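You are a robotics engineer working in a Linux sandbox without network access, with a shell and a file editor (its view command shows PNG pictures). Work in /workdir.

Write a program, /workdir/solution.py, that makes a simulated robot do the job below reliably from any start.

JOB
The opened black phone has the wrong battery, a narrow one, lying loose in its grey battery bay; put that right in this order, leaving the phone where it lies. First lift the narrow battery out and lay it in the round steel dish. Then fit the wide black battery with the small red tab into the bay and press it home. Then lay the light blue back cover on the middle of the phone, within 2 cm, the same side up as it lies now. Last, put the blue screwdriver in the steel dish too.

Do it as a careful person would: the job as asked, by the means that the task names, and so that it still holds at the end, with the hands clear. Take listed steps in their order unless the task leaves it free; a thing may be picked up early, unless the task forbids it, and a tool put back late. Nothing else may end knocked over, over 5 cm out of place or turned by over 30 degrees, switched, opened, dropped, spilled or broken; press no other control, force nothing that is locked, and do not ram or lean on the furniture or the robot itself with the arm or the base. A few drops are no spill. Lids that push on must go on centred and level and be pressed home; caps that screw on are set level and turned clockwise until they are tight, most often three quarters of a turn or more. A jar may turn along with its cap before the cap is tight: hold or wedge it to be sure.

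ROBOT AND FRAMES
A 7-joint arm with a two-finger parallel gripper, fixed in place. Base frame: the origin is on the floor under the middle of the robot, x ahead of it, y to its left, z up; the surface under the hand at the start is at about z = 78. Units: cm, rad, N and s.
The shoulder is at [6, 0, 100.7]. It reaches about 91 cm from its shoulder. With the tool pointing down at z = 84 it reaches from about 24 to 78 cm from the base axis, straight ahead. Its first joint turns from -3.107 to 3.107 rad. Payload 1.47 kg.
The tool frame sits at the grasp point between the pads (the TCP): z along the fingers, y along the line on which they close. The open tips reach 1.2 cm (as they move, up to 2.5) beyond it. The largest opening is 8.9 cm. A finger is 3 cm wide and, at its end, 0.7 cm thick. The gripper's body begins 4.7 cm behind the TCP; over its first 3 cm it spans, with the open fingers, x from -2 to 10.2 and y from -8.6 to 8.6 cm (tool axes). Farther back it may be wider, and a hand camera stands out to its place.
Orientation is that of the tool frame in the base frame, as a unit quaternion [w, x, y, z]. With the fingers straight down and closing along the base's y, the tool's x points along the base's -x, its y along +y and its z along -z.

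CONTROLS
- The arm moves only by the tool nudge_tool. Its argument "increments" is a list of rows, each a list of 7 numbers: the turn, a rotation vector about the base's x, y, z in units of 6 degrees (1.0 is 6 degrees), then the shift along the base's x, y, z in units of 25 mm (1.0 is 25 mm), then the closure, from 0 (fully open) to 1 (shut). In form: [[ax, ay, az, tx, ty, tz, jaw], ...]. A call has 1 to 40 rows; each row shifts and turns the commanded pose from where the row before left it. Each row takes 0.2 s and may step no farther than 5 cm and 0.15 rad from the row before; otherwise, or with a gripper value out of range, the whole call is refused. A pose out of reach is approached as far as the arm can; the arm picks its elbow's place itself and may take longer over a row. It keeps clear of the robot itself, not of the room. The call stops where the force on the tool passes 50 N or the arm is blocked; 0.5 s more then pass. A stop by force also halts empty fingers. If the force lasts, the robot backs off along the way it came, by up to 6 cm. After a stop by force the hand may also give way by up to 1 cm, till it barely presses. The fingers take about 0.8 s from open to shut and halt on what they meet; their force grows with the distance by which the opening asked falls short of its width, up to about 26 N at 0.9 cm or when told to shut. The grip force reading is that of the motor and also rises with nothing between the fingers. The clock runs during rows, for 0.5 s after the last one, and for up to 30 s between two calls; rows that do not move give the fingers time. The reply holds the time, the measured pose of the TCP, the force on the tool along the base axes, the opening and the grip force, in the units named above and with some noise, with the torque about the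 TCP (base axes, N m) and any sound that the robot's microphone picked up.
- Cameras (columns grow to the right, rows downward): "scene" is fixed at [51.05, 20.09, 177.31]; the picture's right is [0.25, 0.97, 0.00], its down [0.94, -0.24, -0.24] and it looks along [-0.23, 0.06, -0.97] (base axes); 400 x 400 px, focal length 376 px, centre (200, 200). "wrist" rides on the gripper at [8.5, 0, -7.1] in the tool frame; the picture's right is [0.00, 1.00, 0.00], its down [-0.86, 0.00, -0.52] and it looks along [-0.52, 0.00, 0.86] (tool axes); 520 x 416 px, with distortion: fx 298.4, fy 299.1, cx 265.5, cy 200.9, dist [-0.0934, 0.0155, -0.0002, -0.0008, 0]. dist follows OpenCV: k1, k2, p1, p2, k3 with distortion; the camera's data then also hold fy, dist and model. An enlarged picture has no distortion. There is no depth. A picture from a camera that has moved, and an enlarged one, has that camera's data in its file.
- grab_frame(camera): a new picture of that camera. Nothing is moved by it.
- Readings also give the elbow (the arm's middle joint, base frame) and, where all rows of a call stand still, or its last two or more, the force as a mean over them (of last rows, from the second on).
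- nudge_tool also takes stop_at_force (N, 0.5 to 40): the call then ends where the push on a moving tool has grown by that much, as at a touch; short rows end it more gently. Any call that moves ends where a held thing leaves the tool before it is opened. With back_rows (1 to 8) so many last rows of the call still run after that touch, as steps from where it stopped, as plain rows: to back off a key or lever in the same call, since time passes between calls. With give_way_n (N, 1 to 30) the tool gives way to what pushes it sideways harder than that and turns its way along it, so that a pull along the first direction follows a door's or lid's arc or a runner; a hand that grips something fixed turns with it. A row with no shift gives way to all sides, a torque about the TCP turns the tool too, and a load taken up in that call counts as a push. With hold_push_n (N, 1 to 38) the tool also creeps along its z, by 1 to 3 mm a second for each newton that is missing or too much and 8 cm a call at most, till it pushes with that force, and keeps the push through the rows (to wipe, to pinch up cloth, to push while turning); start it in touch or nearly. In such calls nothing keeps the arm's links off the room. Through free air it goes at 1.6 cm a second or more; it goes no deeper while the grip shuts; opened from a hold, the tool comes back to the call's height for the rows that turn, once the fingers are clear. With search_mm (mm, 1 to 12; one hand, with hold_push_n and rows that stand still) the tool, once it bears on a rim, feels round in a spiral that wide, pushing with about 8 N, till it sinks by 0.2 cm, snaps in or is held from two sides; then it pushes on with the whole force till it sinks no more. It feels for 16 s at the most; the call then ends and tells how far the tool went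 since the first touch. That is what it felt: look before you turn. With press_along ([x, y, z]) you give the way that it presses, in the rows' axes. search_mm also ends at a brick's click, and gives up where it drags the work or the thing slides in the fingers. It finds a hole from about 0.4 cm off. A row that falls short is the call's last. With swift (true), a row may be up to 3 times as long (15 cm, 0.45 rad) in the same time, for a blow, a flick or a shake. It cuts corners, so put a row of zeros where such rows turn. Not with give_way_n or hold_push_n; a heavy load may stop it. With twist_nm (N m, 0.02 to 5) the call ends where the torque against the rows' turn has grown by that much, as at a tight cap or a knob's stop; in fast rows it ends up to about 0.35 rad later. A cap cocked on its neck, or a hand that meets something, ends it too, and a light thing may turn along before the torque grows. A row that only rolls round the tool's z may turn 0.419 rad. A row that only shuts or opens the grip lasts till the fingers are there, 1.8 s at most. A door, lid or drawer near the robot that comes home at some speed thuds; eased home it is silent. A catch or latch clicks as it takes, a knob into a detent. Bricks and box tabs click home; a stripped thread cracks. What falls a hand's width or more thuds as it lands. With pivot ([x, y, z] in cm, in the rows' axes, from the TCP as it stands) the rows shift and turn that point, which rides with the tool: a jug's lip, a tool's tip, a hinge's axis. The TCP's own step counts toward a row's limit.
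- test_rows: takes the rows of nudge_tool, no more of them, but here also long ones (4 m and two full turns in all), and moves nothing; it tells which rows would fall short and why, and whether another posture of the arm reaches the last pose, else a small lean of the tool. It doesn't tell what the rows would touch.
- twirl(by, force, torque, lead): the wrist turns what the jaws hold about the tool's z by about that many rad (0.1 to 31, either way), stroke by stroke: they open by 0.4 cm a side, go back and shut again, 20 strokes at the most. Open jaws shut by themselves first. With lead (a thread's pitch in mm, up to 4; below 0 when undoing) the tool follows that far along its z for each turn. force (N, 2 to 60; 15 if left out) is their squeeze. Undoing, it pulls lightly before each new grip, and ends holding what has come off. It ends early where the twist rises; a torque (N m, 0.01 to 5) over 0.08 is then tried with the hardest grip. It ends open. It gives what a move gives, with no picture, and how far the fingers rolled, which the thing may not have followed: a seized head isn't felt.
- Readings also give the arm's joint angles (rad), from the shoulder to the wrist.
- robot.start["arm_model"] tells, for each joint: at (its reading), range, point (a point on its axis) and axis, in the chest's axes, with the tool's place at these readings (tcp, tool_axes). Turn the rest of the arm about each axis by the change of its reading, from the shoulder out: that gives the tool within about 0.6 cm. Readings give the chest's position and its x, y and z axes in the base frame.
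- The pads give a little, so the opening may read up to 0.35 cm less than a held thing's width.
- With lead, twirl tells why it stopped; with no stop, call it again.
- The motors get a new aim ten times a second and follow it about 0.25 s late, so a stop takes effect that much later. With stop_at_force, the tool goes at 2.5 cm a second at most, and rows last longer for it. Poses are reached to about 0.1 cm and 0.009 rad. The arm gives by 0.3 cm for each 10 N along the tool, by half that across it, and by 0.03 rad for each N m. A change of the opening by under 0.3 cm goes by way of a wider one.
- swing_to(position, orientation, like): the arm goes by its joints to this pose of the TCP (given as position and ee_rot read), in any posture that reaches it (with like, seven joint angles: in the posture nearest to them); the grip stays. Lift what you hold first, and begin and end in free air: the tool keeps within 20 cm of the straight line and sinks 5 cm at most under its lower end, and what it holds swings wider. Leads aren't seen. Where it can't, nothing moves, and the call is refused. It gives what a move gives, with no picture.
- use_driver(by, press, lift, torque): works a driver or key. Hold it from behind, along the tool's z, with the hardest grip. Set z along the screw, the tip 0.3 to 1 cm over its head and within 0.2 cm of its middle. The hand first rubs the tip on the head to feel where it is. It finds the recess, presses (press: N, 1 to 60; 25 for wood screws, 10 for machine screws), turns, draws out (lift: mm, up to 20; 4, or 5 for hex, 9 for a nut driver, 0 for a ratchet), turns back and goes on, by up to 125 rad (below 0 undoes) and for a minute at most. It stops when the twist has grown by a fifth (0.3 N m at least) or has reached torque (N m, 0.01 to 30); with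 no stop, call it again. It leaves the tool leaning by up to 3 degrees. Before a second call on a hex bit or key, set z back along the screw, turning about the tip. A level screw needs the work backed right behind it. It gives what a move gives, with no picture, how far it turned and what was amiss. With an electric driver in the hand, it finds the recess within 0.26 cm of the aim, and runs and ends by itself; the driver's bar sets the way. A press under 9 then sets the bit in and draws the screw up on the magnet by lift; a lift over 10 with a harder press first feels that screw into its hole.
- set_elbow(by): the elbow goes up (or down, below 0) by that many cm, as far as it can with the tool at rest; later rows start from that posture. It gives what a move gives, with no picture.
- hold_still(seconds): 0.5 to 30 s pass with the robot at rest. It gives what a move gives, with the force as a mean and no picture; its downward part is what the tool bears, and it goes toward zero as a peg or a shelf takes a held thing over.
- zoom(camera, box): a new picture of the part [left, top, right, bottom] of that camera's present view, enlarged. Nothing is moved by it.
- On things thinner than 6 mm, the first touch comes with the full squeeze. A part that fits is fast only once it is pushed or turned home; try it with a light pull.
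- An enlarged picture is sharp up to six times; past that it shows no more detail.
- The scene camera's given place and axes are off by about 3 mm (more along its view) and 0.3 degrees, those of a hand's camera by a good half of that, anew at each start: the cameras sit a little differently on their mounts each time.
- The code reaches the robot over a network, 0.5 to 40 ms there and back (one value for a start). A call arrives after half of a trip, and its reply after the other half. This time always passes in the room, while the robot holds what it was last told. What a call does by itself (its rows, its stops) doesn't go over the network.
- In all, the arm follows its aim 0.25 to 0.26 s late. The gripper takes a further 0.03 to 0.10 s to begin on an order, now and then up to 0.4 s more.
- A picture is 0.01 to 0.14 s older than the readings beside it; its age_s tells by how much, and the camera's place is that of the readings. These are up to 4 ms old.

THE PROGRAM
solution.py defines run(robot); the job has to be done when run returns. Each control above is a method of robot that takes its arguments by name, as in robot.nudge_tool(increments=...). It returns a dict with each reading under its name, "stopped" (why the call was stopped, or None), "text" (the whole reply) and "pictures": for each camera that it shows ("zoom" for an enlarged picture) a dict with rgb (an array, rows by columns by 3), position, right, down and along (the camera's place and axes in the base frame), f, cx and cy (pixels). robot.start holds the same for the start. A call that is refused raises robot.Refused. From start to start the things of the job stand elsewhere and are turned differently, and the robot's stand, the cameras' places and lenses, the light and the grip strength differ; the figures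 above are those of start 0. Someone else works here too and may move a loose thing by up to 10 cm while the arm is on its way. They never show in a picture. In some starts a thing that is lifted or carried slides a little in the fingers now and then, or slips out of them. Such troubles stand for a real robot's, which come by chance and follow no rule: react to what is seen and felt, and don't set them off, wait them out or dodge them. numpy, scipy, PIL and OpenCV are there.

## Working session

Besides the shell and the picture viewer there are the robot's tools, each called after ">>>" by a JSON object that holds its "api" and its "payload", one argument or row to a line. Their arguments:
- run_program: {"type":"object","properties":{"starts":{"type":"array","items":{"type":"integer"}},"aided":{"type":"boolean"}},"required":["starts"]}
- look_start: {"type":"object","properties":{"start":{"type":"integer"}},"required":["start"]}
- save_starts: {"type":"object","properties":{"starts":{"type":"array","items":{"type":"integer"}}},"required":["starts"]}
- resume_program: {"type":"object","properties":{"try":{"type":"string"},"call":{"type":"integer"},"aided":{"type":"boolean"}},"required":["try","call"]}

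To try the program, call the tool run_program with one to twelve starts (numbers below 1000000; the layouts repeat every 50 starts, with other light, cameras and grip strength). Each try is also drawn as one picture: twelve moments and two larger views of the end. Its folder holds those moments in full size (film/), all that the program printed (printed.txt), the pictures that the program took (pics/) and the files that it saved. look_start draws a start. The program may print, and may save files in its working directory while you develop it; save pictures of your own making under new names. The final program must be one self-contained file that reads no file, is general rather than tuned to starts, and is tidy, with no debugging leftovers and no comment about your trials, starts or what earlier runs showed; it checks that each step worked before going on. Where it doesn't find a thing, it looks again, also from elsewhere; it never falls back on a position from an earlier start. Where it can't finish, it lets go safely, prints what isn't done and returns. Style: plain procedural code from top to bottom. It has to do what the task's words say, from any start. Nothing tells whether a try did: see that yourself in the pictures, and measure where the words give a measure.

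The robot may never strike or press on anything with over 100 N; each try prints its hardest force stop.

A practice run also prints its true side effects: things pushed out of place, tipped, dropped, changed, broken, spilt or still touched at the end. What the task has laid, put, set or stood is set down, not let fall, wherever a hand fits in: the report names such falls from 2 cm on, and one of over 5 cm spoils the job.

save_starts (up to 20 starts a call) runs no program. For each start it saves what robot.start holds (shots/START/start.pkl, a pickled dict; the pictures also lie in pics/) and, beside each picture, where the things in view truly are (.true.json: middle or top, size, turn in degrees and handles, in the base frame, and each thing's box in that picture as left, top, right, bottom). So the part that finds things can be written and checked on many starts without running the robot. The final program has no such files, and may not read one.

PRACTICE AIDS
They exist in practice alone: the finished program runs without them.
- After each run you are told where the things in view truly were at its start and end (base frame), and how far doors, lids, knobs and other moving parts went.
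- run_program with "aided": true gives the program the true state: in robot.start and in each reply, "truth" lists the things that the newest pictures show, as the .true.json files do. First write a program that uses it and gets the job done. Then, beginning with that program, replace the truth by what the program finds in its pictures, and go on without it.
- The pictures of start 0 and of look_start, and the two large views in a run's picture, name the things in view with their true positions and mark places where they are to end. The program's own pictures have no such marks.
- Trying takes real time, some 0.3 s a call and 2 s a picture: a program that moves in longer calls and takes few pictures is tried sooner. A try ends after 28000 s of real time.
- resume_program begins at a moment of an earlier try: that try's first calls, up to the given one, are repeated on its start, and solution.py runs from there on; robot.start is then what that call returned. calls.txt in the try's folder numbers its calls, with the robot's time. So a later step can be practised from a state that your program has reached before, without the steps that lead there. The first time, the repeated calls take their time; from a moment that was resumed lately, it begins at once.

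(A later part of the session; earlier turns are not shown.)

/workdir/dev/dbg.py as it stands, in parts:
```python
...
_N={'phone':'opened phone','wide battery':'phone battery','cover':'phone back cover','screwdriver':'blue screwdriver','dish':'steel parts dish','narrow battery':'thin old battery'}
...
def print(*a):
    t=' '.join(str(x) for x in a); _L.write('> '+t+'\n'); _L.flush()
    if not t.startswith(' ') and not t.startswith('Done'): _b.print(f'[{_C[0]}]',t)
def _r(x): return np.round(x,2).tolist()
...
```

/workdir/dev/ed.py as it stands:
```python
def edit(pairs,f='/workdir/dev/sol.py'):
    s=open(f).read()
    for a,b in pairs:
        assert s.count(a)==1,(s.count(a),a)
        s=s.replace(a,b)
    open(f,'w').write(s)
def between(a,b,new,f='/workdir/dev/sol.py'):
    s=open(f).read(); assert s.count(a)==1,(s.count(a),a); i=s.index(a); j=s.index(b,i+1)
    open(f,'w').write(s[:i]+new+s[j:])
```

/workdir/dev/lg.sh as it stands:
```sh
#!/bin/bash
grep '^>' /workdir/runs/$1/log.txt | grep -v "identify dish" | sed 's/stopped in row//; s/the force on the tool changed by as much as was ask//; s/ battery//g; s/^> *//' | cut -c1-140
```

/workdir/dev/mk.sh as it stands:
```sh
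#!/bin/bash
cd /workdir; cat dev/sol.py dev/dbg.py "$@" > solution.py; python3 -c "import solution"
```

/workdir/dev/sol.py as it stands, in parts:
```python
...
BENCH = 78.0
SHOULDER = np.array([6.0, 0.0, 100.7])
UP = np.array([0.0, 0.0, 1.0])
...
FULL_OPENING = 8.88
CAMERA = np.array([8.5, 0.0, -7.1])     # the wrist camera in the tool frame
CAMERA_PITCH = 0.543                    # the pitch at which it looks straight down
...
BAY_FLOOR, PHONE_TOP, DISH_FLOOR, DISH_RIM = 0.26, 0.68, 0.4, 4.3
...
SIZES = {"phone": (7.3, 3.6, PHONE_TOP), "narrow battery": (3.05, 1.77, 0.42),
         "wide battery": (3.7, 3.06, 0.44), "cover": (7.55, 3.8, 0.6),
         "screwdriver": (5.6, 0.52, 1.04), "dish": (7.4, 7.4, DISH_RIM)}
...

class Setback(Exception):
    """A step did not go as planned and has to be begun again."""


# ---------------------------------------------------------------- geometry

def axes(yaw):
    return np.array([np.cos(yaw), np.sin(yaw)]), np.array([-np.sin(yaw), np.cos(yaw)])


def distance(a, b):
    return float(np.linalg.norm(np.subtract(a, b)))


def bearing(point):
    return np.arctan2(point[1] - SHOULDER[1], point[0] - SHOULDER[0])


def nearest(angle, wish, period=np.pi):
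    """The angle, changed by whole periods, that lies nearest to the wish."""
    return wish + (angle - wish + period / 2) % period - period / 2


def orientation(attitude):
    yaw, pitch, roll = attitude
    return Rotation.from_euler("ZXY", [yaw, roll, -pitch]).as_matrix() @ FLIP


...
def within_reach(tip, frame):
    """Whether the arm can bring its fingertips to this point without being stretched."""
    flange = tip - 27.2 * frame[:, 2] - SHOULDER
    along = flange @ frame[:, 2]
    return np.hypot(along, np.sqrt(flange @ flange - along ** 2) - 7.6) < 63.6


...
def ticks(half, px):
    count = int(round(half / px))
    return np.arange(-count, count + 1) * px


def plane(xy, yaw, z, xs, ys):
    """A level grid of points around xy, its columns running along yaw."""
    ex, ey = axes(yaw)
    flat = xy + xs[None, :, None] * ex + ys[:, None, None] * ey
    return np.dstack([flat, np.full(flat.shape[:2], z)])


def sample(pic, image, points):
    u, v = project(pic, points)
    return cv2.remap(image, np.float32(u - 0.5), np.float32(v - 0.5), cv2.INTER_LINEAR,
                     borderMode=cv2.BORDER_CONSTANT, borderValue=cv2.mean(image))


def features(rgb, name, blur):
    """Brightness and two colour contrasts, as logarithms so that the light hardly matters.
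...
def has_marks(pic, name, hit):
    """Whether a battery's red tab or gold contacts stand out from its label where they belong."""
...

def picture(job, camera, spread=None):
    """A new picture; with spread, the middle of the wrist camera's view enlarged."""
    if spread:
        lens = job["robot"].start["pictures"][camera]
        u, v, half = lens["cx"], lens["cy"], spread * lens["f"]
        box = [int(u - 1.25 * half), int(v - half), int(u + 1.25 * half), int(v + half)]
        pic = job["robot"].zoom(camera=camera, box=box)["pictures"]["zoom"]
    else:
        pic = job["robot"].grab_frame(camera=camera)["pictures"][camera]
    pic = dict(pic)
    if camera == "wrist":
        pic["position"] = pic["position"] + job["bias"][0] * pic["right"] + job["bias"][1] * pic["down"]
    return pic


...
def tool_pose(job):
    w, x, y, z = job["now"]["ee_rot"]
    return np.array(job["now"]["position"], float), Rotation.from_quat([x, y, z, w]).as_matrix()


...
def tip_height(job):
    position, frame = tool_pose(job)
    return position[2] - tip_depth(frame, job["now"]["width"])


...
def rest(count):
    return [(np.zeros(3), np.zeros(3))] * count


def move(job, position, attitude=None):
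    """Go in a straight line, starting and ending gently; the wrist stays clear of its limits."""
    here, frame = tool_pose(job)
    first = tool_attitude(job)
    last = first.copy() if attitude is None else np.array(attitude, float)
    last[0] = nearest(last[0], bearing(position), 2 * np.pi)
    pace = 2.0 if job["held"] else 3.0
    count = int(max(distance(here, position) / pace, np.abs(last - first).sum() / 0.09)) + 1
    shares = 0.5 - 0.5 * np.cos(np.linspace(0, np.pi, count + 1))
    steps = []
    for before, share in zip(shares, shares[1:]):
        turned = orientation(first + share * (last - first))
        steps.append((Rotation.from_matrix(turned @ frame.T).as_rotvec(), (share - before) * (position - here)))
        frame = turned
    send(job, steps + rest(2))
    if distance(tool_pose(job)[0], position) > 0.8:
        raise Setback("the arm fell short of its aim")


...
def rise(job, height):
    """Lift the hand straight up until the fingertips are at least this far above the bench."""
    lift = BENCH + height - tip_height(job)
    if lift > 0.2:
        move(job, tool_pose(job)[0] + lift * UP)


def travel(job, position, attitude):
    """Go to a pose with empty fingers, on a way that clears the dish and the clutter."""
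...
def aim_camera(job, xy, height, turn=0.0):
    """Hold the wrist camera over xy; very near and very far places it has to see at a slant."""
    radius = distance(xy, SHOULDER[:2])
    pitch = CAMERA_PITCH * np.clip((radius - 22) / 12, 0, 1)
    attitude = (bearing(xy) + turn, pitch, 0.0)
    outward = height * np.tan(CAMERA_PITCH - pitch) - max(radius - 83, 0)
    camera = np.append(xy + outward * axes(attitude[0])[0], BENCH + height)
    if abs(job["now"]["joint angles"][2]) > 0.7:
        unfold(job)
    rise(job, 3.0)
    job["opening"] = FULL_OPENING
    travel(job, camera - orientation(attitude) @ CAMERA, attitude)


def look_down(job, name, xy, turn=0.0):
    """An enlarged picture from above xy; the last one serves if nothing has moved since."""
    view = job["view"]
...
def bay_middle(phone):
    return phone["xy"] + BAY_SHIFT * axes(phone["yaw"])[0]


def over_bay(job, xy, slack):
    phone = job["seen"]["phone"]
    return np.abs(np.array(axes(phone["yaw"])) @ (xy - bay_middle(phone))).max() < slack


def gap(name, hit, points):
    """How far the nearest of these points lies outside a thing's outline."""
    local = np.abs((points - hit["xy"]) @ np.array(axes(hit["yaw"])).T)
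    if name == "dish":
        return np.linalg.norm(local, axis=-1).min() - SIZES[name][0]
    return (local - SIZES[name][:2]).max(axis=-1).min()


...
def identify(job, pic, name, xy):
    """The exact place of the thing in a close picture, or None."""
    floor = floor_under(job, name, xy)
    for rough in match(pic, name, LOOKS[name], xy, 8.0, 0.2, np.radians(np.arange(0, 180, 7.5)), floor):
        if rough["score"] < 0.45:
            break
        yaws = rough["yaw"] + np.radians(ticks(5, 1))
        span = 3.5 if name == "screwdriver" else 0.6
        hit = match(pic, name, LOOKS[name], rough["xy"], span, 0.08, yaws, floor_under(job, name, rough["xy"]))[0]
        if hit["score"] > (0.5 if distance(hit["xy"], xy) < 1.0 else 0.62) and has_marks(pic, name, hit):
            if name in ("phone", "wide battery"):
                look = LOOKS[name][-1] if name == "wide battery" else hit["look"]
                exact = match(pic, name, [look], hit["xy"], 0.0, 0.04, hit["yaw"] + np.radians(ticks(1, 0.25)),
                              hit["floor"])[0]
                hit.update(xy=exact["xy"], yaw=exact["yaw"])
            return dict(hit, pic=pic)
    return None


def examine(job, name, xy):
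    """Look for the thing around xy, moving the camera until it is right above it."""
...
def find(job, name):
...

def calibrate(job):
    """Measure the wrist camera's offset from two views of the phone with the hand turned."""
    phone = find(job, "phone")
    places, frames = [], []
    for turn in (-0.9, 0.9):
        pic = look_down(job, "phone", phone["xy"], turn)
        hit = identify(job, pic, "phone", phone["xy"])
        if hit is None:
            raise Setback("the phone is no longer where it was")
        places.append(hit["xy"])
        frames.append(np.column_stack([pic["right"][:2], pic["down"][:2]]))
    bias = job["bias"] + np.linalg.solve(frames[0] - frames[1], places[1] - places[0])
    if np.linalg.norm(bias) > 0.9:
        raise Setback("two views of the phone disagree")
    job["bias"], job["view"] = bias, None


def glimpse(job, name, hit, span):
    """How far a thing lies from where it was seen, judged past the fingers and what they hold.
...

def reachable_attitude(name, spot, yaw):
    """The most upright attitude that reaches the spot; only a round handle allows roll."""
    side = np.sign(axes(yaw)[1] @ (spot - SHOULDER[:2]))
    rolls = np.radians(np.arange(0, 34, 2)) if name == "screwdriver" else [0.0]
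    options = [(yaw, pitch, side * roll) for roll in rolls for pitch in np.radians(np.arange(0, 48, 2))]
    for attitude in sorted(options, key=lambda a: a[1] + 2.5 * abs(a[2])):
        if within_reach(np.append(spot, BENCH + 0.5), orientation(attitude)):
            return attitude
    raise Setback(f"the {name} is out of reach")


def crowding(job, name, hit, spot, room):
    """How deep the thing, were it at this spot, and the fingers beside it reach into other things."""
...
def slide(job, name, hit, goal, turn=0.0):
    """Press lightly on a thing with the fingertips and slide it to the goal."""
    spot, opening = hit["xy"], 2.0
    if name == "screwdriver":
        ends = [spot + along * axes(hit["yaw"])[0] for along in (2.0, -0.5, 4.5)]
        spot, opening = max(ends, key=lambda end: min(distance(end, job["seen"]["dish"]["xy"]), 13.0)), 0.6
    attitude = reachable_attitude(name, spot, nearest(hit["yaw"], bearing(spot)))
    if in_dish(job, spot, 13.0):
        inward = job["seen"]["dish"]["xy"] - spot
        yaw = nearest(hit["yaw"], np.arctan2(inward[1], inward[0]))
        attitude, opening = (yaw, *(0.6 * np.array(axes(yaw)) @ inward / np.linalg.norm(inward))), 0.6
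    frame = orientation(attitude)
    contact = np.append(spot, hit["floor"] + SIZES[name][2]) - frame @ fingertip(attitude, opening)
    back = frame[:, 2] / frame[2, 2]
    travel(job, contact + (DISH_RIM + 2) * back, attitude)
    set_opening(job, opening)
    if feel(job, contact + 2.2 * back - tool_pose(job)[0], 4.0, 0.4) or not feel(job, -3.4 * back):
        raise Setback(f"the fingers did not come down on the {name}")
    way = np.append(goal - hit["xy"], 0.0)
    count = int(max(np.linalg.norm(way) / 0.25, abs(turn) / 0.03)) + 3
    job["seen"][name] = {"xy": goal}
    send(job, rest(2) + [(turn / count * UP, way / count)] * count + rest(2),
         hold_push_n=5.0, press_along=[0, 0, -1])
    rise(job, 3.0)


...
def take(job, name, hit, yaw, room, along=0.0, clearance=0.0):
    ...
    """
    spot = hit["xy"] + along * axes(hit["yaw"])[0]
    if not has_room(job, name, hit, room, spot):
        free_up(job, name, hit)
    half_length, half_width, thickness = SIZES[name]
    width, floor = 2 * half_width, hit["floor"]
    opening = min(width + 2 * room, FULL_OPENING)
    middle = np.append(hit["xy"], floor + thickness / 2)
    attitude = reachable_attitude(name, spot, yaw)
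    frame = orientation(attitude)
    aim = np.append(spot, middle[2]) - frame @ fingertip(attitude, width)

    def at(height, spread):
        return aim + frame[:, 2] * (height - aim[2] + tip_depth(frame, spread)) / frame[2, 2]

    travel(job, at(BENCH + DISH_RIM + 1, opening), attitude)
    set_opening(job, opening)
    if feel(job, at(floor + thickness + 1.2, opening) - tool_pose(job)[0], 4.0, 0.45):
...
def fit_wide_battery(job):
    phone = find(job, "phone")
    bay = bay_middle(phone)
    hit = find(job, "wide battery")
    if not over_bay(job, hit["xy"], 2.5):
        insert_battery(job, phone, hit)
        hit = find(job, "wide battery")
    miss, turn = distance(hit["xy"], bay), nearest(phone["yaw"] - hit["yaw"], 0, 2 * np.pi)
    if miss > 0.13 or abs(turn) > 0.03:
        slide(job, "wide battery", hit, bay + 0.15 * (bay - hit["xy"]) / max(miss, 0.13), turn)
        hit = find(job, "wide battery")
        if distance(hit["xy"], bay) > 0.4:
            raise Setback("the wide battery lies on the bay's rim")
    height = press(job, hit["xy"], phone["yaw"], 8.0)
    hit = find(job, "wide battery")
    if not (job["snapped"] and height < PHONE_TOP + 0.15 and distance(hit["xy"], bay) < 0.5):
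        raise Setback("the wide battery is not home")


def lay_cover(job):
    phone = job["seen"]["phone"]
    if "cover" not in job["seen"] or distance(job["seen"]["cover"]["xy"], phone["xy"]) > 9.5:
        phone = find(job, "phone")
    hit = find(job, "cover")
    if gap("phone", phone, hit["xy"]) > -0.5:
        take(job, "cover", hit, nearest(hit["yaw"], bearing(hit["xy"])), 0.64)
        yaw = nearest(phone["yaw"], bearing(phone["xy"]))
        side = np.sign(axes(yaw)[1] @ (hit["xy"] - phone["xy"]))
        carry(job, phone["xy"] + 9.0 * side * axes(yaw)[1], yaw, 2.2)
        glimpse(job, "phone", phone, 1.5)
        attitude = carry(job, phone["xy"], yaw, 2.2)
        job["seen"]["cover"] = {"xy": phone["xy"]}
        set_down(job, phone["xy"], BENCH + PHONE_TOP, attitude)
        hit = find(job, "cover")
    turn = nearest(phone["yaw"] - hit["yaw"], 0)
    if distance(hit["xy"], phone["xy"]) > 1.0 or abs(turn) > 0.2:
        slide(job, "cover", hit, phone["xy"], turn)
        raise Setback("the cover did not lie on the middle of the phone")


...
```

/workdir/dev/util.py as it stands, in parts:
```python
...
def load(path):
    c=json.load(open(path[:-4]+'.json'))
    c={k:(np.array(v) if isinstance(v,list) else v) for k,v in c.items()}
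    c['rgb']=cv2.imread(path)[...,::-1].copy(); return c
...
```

View /workdir/dev/v.png

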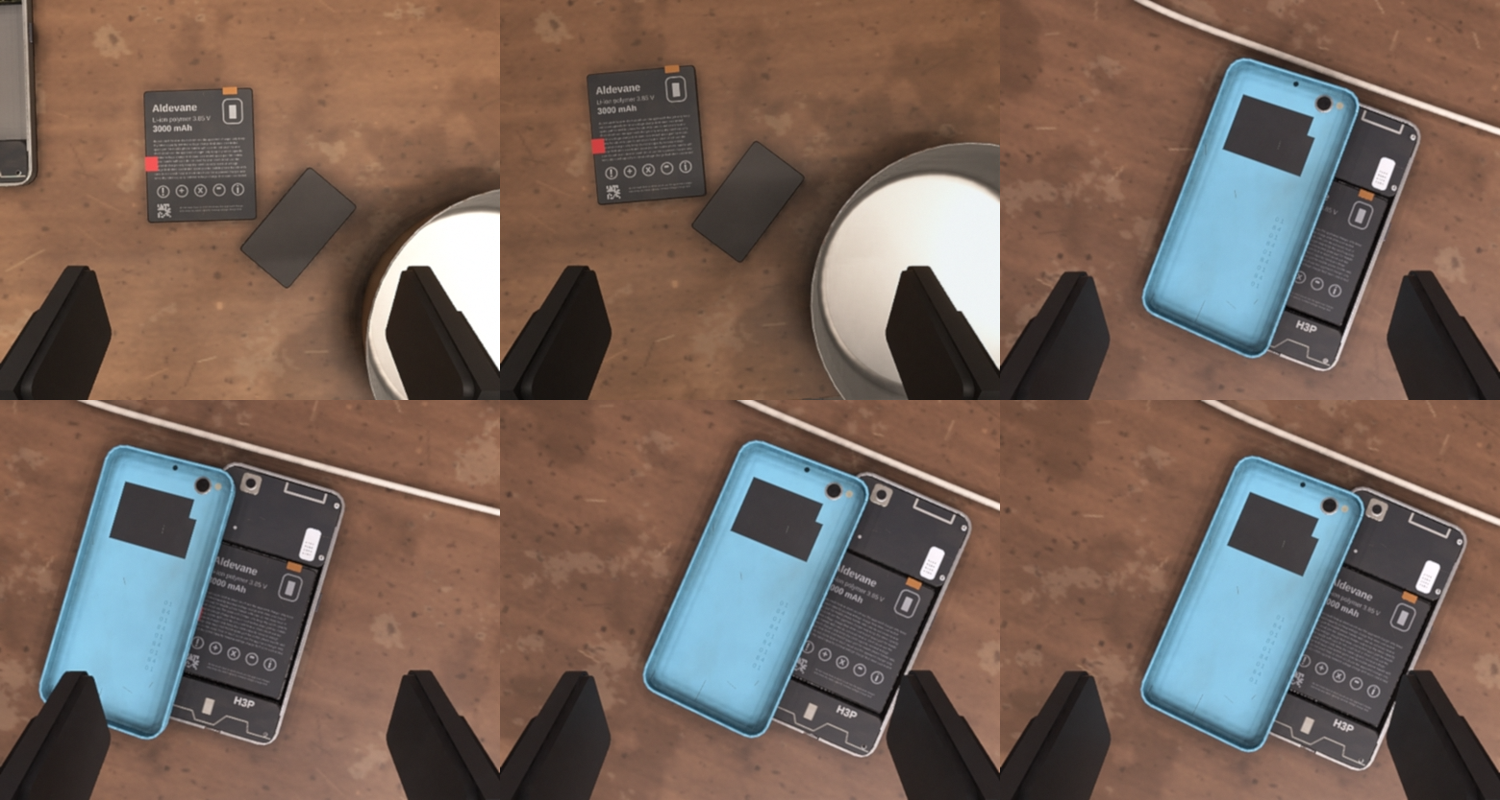

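```bash
cd /workdir; grep -h "identify phone" runs/01[6-9]*/log.txt | awk '{print $5}' | sort | uniq -c | tr '\n' ';'; echo; for n in narrow wide cover phone screwdriver dish; do echo -n "$n: "; grep -h "glimpse $n" runs/01[89]*/log.txt | awk '{print $NF}' | sort -n | tr '\n' ' '; echo; done; dev/lg.sh 019_start7 | head -12; python3 - <<'E'
import sys; sys.path.insert(0,'dev')
from sol import *
def d(pos,pitch):
    fr=orientation((bearing(pos),pitch,0)); tip=np.array(pos)+2.5*fr[:,2]
    flange = tip - 27.2 * fr[:, 2] - SHOULDER; along = flange @ fr[:, 2]
    return np.hypot(along, np.sqrt(flange @ flange - along ** 2) - 7.6)
print(d([-6.29,27.57,90.12],.34), d([26.39,37.42,89.06],.543))
for r in range(22,40,2):
    pitch=CAMERA_PITCH*np.clip((r-22)/12,0,1); out=21.5*np.tan(CAMERA_PITCH-pitch)
    cam=np.array([6+r+out,0,99.5]); p=cam-orientation((0,pitch,0))@CAMERA; print(r,round(pitch,2),p.round(1),round(d(p,pitch),1))
E
```

```text
      1 0.51;      1 0.57;      1 0.65;      3 0.68;      6 0.69;      2 0.7;      5 0.72;     14 0.73;     22 0.74;     16 0.75;     23 0.76;     15 0.77;     15 0.78;      5 0.79;      1 0.8;      3 0.81;      2 NONE;
narrow: -1.0 0.38 0.6 0.64 0.65 0.72 0.73 0.76 0.77 0.79 0.8 0.82 0.83 0.85 0.86 0.86 0.86 0.87 
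wide: 0.66 0.75 0.81 0.81 0.82 0.82 0.82 0.82 0.83 0.83 0.84 0.84 0.85 0.86 0.86 0.87 
cover: 0.87 0.9 0.9 0.9 0.91 0.92 0.93 0.93 0.94 0.94 0.94 0.94 0.94 0.95 0.95 0.96 
phone: 0.59 0.6 0.61 0.63 0.64 0.66 0.67 0.68 0.68 0.7 0.7 0.77 0.81 0.83 0.85 0.85 0.86 0.87 0.87 0.88 0.88 0.88 0.88 0.88 0.88 0.89 0.89 0.9 0.9 0.9 
screwdriver: 0.89 0.9 0.9 0.91 0.92 0.92 0.92 0.93 0.94 0.95 0.95 0.96 0.96 0.96 0.97 
dish: 0.8 0.82 0.85 0.85 0.86 0.87 0.87 0.87 0.87 0.88 0.89 0.89 0.9 0.9 0.91 0.91 0.92 0.92 0.92 0.93 0.93 0.94 0.94 0.94 0.95 0.96 0.96 0.97 0.97 
[5] identify phone 0.72 0 [30.58, 51.32] ([0.18, -0.28], 0.0) 78.0
[7] identify phone 0.68 0 [30.38, 51.24] ([-0.02, -0.36], 0.0) 78.0
[9] identify phone 0.77 0 [30.72, 51.64] ([0.32, 0.04], 0.0) 78.0
bias [-0.32, -0.09]
[11] identify phone 0.73 0 [30.35, 51.55] ([-0.05, -0.05], 0.0) 78.0
[11] identify narrow 0.63 3 [30.35, 51.55] ([-0.05, -0.05], 0.0) 78.26
[15] glimpse narrow None 0.38
Setback: the narrow seems to have moved
[22] identify narrow 0.62 3 [30.35, 51.55] ([-0.05, -0.05], 0.0) 78.26
[26] glimpse narrow [0.0, 0.0] -1.0
[27] stop  23:  [] [30.38, 51.45, 80.63] 4.29 [0.0, 0.5, 0.2]
[28] took narrow tip -0.03 3.54 27.6 [0.03, 0.0, 2.25] [45.0, 0.0, 0.0]
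17.94442941631904 24.00282322724973
22 0.0 [32.5  0.  92.4] 25.0
24 0.09 [32.6  0.  91.7] 22.5
26 0.18 [33.1  0.  91. ] 20.1
28 0.27 [33.7  0.  90.4] 17.9
30 0.36 [34.5  0.  89.8] 15.9
32 0.45 [35.4  0.  89.4] 14.0
34 0.54 [36.4  0.  89. ] 12.4
36 0.54 [38.4  0.  89. ] 14.2
38 0.54 [40.4  0.  89. ] 16.1
```

```bash
cd /workdir; grep -B2 "identify cover" runs/019_start19/log.txt | head -4 | cut -c1-170; grep -B2 "identify cover" runs/018_start24/log.txt | head -3| cut -c1-170; grep -B2 "identify screw" runs/019_start34/log.txt | head -3| cut -c1-170; sed -n '/^35 /p' runs/019_start4/log.txt;  cat runs/01[89]*/log.txt | grep -o 'q\[.*\]' | awk -F', ' '{print $4}' | sort -n | uniq -c | tail -8; python3 - <<'E'
import pickle,numpy as np
s=pickle.load(open('shots/0/start.pkl','rb')); print(s['arm_model'])
D=pickle.load(open('runs/019_start7/ident.pkl','rb')); G=pickle.load(open('runs/019_start7/glimpse.pkl','rb'))
from PIL import Image
a=[d for d in D if d['call']==11][0]['pic']['rgb'][:416]; Image.fromarray(np.hstack([a,G[0]['pic']['rgb']])).save('dev/v.png')
E
```

```text
63 nudge n9 d[-1.52, -2.82, -20.39] jaw0.00 -> [35.85, 41.6, 89.17] w8.85 g0.0 f[-0.4, 1.0, 0.3] q[0.4, 0.0, 0.5, 2.5, -0.0, 0.1, 0.0] 
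64 zoom wrist
>   [64] identify cover NONE at [38.0, 44.62] [29.7, 29.0, 78.3]
--
85 nudge n8 d[-8.2, -13.35, -0.01] jaw0.00 -> [19.85, 27.29, 88.97] w8.84 g0.1 f[0.2, 0.7, -0.7] q[1.5, -1.0, -0.7, 3.1, -1.1, 0.5, 0.7] 
86 zoom wrist
>   [86] identify cover 0.88 0 [21.7, 30.38] ([-0.0, 0.08], 0.0) 78.0
96 nudge n9 d[-17.3, -6.47, -4.25] jaw0.00 -> [33.09, 17.91, 88.93] w8.88 g0.0 f[0.7, -0.4, 0.2] q[0.6, -0.7, 0.1, 3.1, 0.1, 0.2, -0.1] 
97 zoom wrist
>   [97] identify screwdriver 0.95 0 [35.83, 20.02] ([0.03, -0.08], -0.5) 78.0
35 nudge n12 d[-25.96, -3.17, 1.84] jaw0.00 -> [14.35, 25.63, 90.88] w8.87 g0.1 f[-1.0, 0.1, 0.7] q[1.3, -0.9, -0.0, 3.0, -0.0, 0.9, 0.0] 
     89 2.5
     61 2.6
     47 2.7
     42 2.8
     12 2.9
      7 3.0
      5 3.1
      1 3.2
{'at': [1.29678, -0.2433, -0.01326, 2.24921, -0.00367, 1.13569, -1.85686], 'range': [[-3.05433, 3.05433], [-2.02458, 2.05949], [-3.05433, 3.05433], [-0.05236, 3.15905], [-3.05433, 3.05433], [-1.65806, 3.10669], [-3.05433, 3.05433]], 'point': [[6.0, 0.0, 0.0], [6.0, 0.0, 0.0], [4.09, -6.79, 28.44], [5.54, -1.91, 29.7], [15.23, 31.02, 22.29], [15.23, 31.02, 22.29], [17.37, 38.31, 12.59]], 'axis': [[0.0, 0.0, 1.0], [-0.9627, 0.2707, 0.0], [-0.0652, -0.2319, 0.9706], [-0.9591, 0.2831, 0.0032], [0.2554, 0.8701, -0.4215], [-0.9595, 0.2817, 0.0], [0.0, 0.0, -1.0]], 'slides': [False, False, False, False, False, False, False], 'tcp': [17.37, 38.31, -2.39], 'tool_axes': [[-1.0, -0.0005, 0.0], [-0.0005, 1.0, 0.0], [0.0, 0.0, -1.0]]}
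```

View /workdir/dev/v.png

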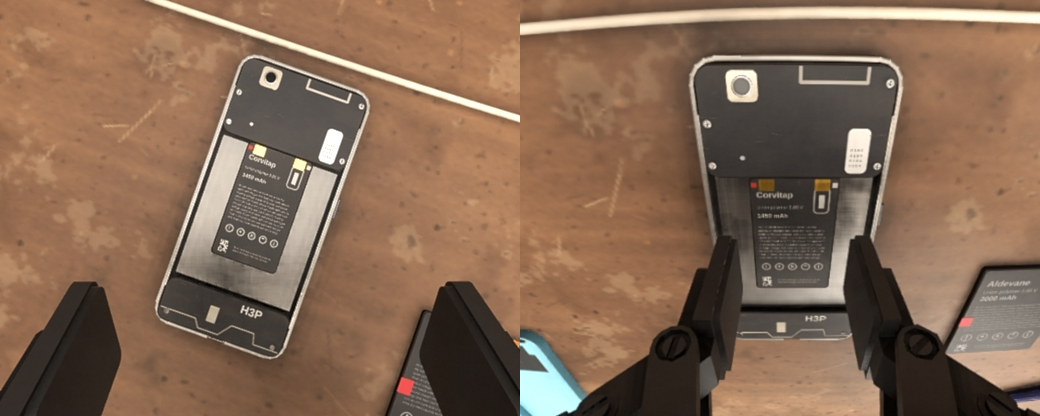

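```bash
cd /workdir; cp dev/sol.py dev/sol_v2.py; cat > /tmp/e.py <<'E'
import sys; sys.path.insert(0,'/workdir/dev')
from ed import *
edit([
('''class Setback(Exception):
    """A step did not go as planned and has to be begun again."""
''','''class Setback(Exception):
    """A step did not go as planned and has to be begun again."""


class FellShort(Setback):
    """The arm did not get as far as it was sent."""
'''),
('''raise Setback("the arm fell short of its aim")''','''raise FellShort("the arm fell short of its aim")'''),
('''    """Lift the hand straight up until the fingertips are at least this far above the bench."""
    lift = BENCH + height - tip_height(job)
    if lift > 0.2:
        move(job, tool_pose(job)[0] + lift * UP)
''','''    """Lift the hand until the fingertips are this far above the bench; a stretched arm draws in."""
    position, frame = tool_pose(job)
    lift = BENCH + height - tip_height(job)
    if lift > 0.2:
        goals = [position + np.append(-inward * axes(bearing(position))[0], lift) for inward in np.arange(0, lift, 0.2)]
        move(job, next((goal for goal in goals if within_reach(goal + frame[:, 2], frame)), goals[-1]))
'''),
('''np.clip((radius - 22) / 12, 0, 1)''','''np.clip((radius - 24) / 18, 0, 1)'''),
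('''    travel(job, camera - orientation(attitude) @ CAMERA, attitude)
''','''    try:
        travel(job, camera - orientation(attitude) @ CAMERA, attitude)
    except FellShort:
        pass        # a picture tells where it was taken from
'''),
('''def picture(job, camera, spread=None):''','''def lies_face_down(pic, name, hit):
    """Whether the narrow battery shows its plain underside, set off on three sides at least."""
    if name != "narrow battery" or hit["score"] < 0.6:
        return False
    half_x, half_y, thickness = SIZES[name]
    view = sample(pic, features(pic["rgb"], name, 1.0),
                  plane(hit["xy"], hit["yaw"], hit["floor"] + thickness, ticks(half_x + 0.5, 0.1), ticks(half_y + 0.5, 0.1)))
    face = view[9:-9, 9:-9]
    colour = np.median(face, axis=(0, 1))
    sides = [view[:2], view[-2:], view[:, :2], view[:, -2:]]
    return (np.percentile(np.linalg.norm(face - colour, axis=-1), 98) < 0.3
            and sum(distance(np.median(side, axis=(0, 1)), colour) > 0.4 for side in sides) >= 3)


def picture(job, camera, spread=None):'''),
('''        if hit["score"] > (0.5 if distance(hit["xy"], xy) < 1.0 else 0.62) and has_marks(pic, name, hit):
''','''        least = 0.5 if distance(hit["xy"], xy) < 1.0 and name != "phone" else 0.62
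        if hit["score"] > least and (has_marks(pic, name, hit) or lies_face_down(pic, name, hit)):
'''),
('''def reachable_attitude(name, spot, yaw):''','''def reachable_attitude(name, spot, yaw, least_pitch=0.0):'''),
('''    options = [(yaw, pitch, side * roll) for roll in rolls for pitch in np.radians(np.arange(0, 48, 2))]
''','''    options = [(yaw, pitch, side * roll) for roll in rolls for pitch in np.arange(least_pitch, 0.83, 0.035)]
'''),
('''    attitude = reachable_attitude(name, spot, nearest(hit["yaw"], bearing(spot)))
    if in_dish''','''    way = np.append(goal - hit["xy"], 0.0)
    farthest = max(spot, spot + way[:2], key=lambda point: distance(point, SHOULDER[:2]))
    attitude = reachable_attitude(name, farthest, nearest(hit["yaw"], bearing(spot)))
    if in_dish'''),
('''    way = np.append(goal - hit["xy"], 0.0)
    count = int(max(np''','''    count = int(max(np'''),
('''    attitude = reachable_attitude(name, spot, yaw)
    frame''','''    goal = job["seen"]["dish" if name in ("narrow battery", "screwdriver") else "phone"]["xy"]
    least_pitch = reachable_attitude(name, goal + 5 * axes(bearing(goal))[0], bearing(goal))[1]
    attitude = reachable_attitude(name, spot, yaw, least_pitch)
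    frame'''),
('''    hit = find(job, "wide battery")
    if not (job["snapped"] and height < PHONE_TOP + 0.15 and distance(hit["xy"], bay) < 0.5):
''','''    miss = distance(find(job, "wide battery")["xy"], bay_middle(find(job, "phone")))
    if not (job["snapped"] and height < PHONE_TOP + 0.15 and miss < 0.5):
'''),
('''    phone = job["seen"]["phone"]
    if "cover" not in job["seen"] or distance(job["seen"]["cover"]["xy"], phone["xy"]) > 9.5:
        phone = find(job, "phone")
    hit = find(job, "cover")
''','''    hit = find(job, "cover")
    if "phone" in job["doubted"] and crowding(job, "cover", hit, hit["xy"], -0.9) == 0:
        find(job, "phone")
    phone = job["seen"]["phone"]
'''),
])
E
python3 /tmp/e.py; grep -h -B3 -A3 "identify phone 0.57" runs/01[6-9]*/log.txt | cut -c1-150; cat > dev/g8.py <<'E'
import sys,pickle,glob,numpy as np,cv2
sys.path.insert(0,'dev'); import sol; from sol import *
for d in pickle.load(open('runs/019_start4/ident.pkl','rb'))[:45]:
    if d['name']=='narrow battery':
        h=identify({'seen':d['seen']},d['pic'],d['name'],d['xy']); print(d['call'],d['xy'].round(1),h and (round(h['score'],2),h['xy'].round(1)))
E
python3 dev/g8.py
```

```text
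44 nudge n3 d[0.0, 0.0, 1.29] jaw0.34 -> [29.85, 44.04, 83.12] w5.89 g0.0 f[-0.2, 0.3, 0.6] q[0.7, 0.3, 0.4, 2.1, -0.2, 0.8, 0.4] 
45 nudge n12 d[-1.24, -2.63, 5.91] jaw0.00 -> [28.65, 41.36, 88.94] w8.91 g0.0 f[0.7, -0.8, -0.2] q[0.7, -0.1, 0.4, 2.6, 0.2, 0.1, -0.1] 
46 zoom wrist
>   [46] identify phone 0.57 1 [30.39, 44.52] ([-0.01, -0.08], 0.2) 78.0
>   [46] identify wide battery 0.77 1 [31.81, 39.29] ([0.01, -0.21], 1.8) 78.0
47 nudge n4 d[1.18, -5.09, 0.09] jaw0.00 -> [29.78, 36.29, 89.09] w8.91 g0.1 f[-1.0, 0.5, -1.0] q[0.8, -0.2, 0.2, 2.8, 0.3, 0.1, -0.3] 
48 zoom wrist
13 [37.4 51.7] (0.68, array([37.4, 51.6]))
28 [42.2 34.2] (0.73, array([43.2, 31.3]))
30 [39.  31.1] (0.79, array([43.2, 31.2]))
34 [43.2 31.1] (0.73, array([43.1, 31.3]))
36 [14.3 25. ] None
41 [60.1 32.4] None
43 [43.5 39.6] None
45 [30.8 39.1] None
58 [42.2 34.2] (0.74, array([43.1, 31.3]))
60 [39.  31.1] (0.8, array([43.2, 31.3]))
64 [43.1 31.3] (0.73, array([43.1, 31.2]))
66 [14.3 25. ] None
71 [60.2 32.3] None
73 [43.5 39.7] None
75 [30.8 39.1] None
89 [42.2 34.2] (0.73, array([43.2, 31.3]))
91 [39.  31.1] (0.79, array([43.2, 31.3]))
95 [43.4 31.4] (0.73, array([43.2, 31.3]))
97 [28.4 23. ] None
102 [60.4 32.3] None
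104 [43.5 39.5] None
106 [30.8 39.1] None
111 [14.3 25. ] None
123 [42.2 34.2] (0.73, array([43.1, 31.3]))
125 [39.  31.1] (0.79, array([43.2, 31.3]))
129 [43.3 31.3] (0.73, array([43.1, 31.3]))
131 [28.6 23.3] None
136 [60.2 32.2] None
138 [43.6 39.6] None
140 [31.1 38.9] None
145 [14.3 25. ] None
157 [42.2 34.2] (0.74, array([43.1, 31.3]))
159 [39.  31.1] (0.79, array([43.2, 31.2]))
163 [43.2 31.2] (0.73, array([43.1, 31.3]))
165 [28.5 23.1] None
```

```bash
cd /workdir; cat > /tmp/e.py <<'E'
import sys; sys.path.insert(0,'/workdir/dev')
from ed import *
edit([
('''        least = 0.5 if distance(hit["xy"], xy) < 1.0 and name != "phone" else 0.62
''','''        expected = job["seen"][name]["xy"] if name == "phone" and name in job["seen"] else xy
        least = 0.5 if distance(hit["xy"], expected) < 1.0 else 0.62
'''),
('''    miss = distance(find(job, "wide battery")["xy"], bay_middle(find(job, "phone")))
    if not (job["snapped"] and height < PHONE_TOP + 0.15 and miss < 0.5):
''','''    hit = find(job, "wide battery")
    if not (job["snapped"] and height < PHONE_TOP + 0.15 and distance(hit["xy"], bay) < 0.5):
'''),
('''    hit = find(job, "cover")
    if "phone" in job["doubted"] and crowding(job, "cover", hit, hit["xy"], -0.9) == 0:
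        find(job, "phone")
    phone = job["seen"]["phone"]
''','''    phone = find_phone(job, "cover")
    hit = find(job, "cover")
'''),
('''    phone = find(job, "phone")
    bay = bay_middle(phone)
''','''    phone = find_phone(job, "wide battery")
    bay = bay_middle(phone)
'''),
('''def calibrate(job):''','''def find_phone(job, name):
    """Look for the phone afresh; if this thing lies on it and hides it, its last place has to do."""
    phone = job["seen"]["phone"]
    if name in job["seen"] and gap("phone", phone, job["seen"][name]["xy"]) < SIZES[name][1] + 0.5:
        return examine(job, "phone", phone["xy"]) or phone
    return find(job, "phone")


def calibrate(job):'''),
])
E
python3 /tmp/e.py
cat >> dev/dbg.py <<'E'

_AT={}; _rng=np.random.default_rng(int(_time.time()*1000)%2**31); _carry2=carry
def carry(job,xy,yaw,height):
    n=job['held']['name']
    if _AT.get(n):
        tag,fn=_AT[n].pop(0); p=fn(job); y0=job['held']['attitude'][0]
        y=y0+_rng.uniform(0,1)*nearest(yaw-y0,0,2*np.pi)
        y=float(np.clip(nearest(y,bearing(p),2*np.pi),bearing(p)-1.6,bearing(p)+1.6))
        _carry2(job,p,y,height); w=job['held']['width']; job['held']=None
        job['opening']=min(w+0.6,FULL_OPENING); _send(job,rest(3)); job['seen'][n]={'xy':tool_pose(job)[0][:2]}
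        t=[t for t in job['robot'].grab_frame(camera='wrist')['truth'] if t['name']==_N[n]]
        raise Setback(f'TEST DROP {n} {tag} at {_r(p)} -> {t and (t[0]["centre"],t[0]["tilt"])}')
    return _carry2(job,xy,yaw,height)
def _rim(lo,hi):
    def f(job):
        d=job['seen']['dish']['xy']; v=tool_pose(job)[0][:2]-d; r=_rng.uniform(lo,hi); print('  rim',round(r,1))
        return d+r*v/np.linalg.norm(v)
    return ('rim',f)
def _on(name,r): return ('on '+name,lambda job: job['seen'][name]['xy']+_rng.uniform(-r,r,2))
_NS=[0]; _find=find
def find(job,name):
    try: return _find(job,name)
    except Setback as e:
        if 'not to be seen' in str(e):
            _NS[0]+=1
            if _NS[0]>=2: _G['ATTEMPTS']=0; raise _Quit(str(e))
        raise
class _Quit(Exception): pass
_STOP=[99]; _co=carry_out; _K=[0]
def carry_out(job,step):
    _K[0]+=1
    if _K[0]>_STOP[0]+1: return False
    try: return _co(job,step)
    except _Quit as e: print('QUIT',e); return False
E
cat > dev/x_a.py <<'E'
_AT['narrow battery']=[_on('wide battery',3.0),_rim(5.5,9.0)]; _STOP[0]=1
E
dev/mk.sh dev/x_a.py
```

```text
(no output)
```

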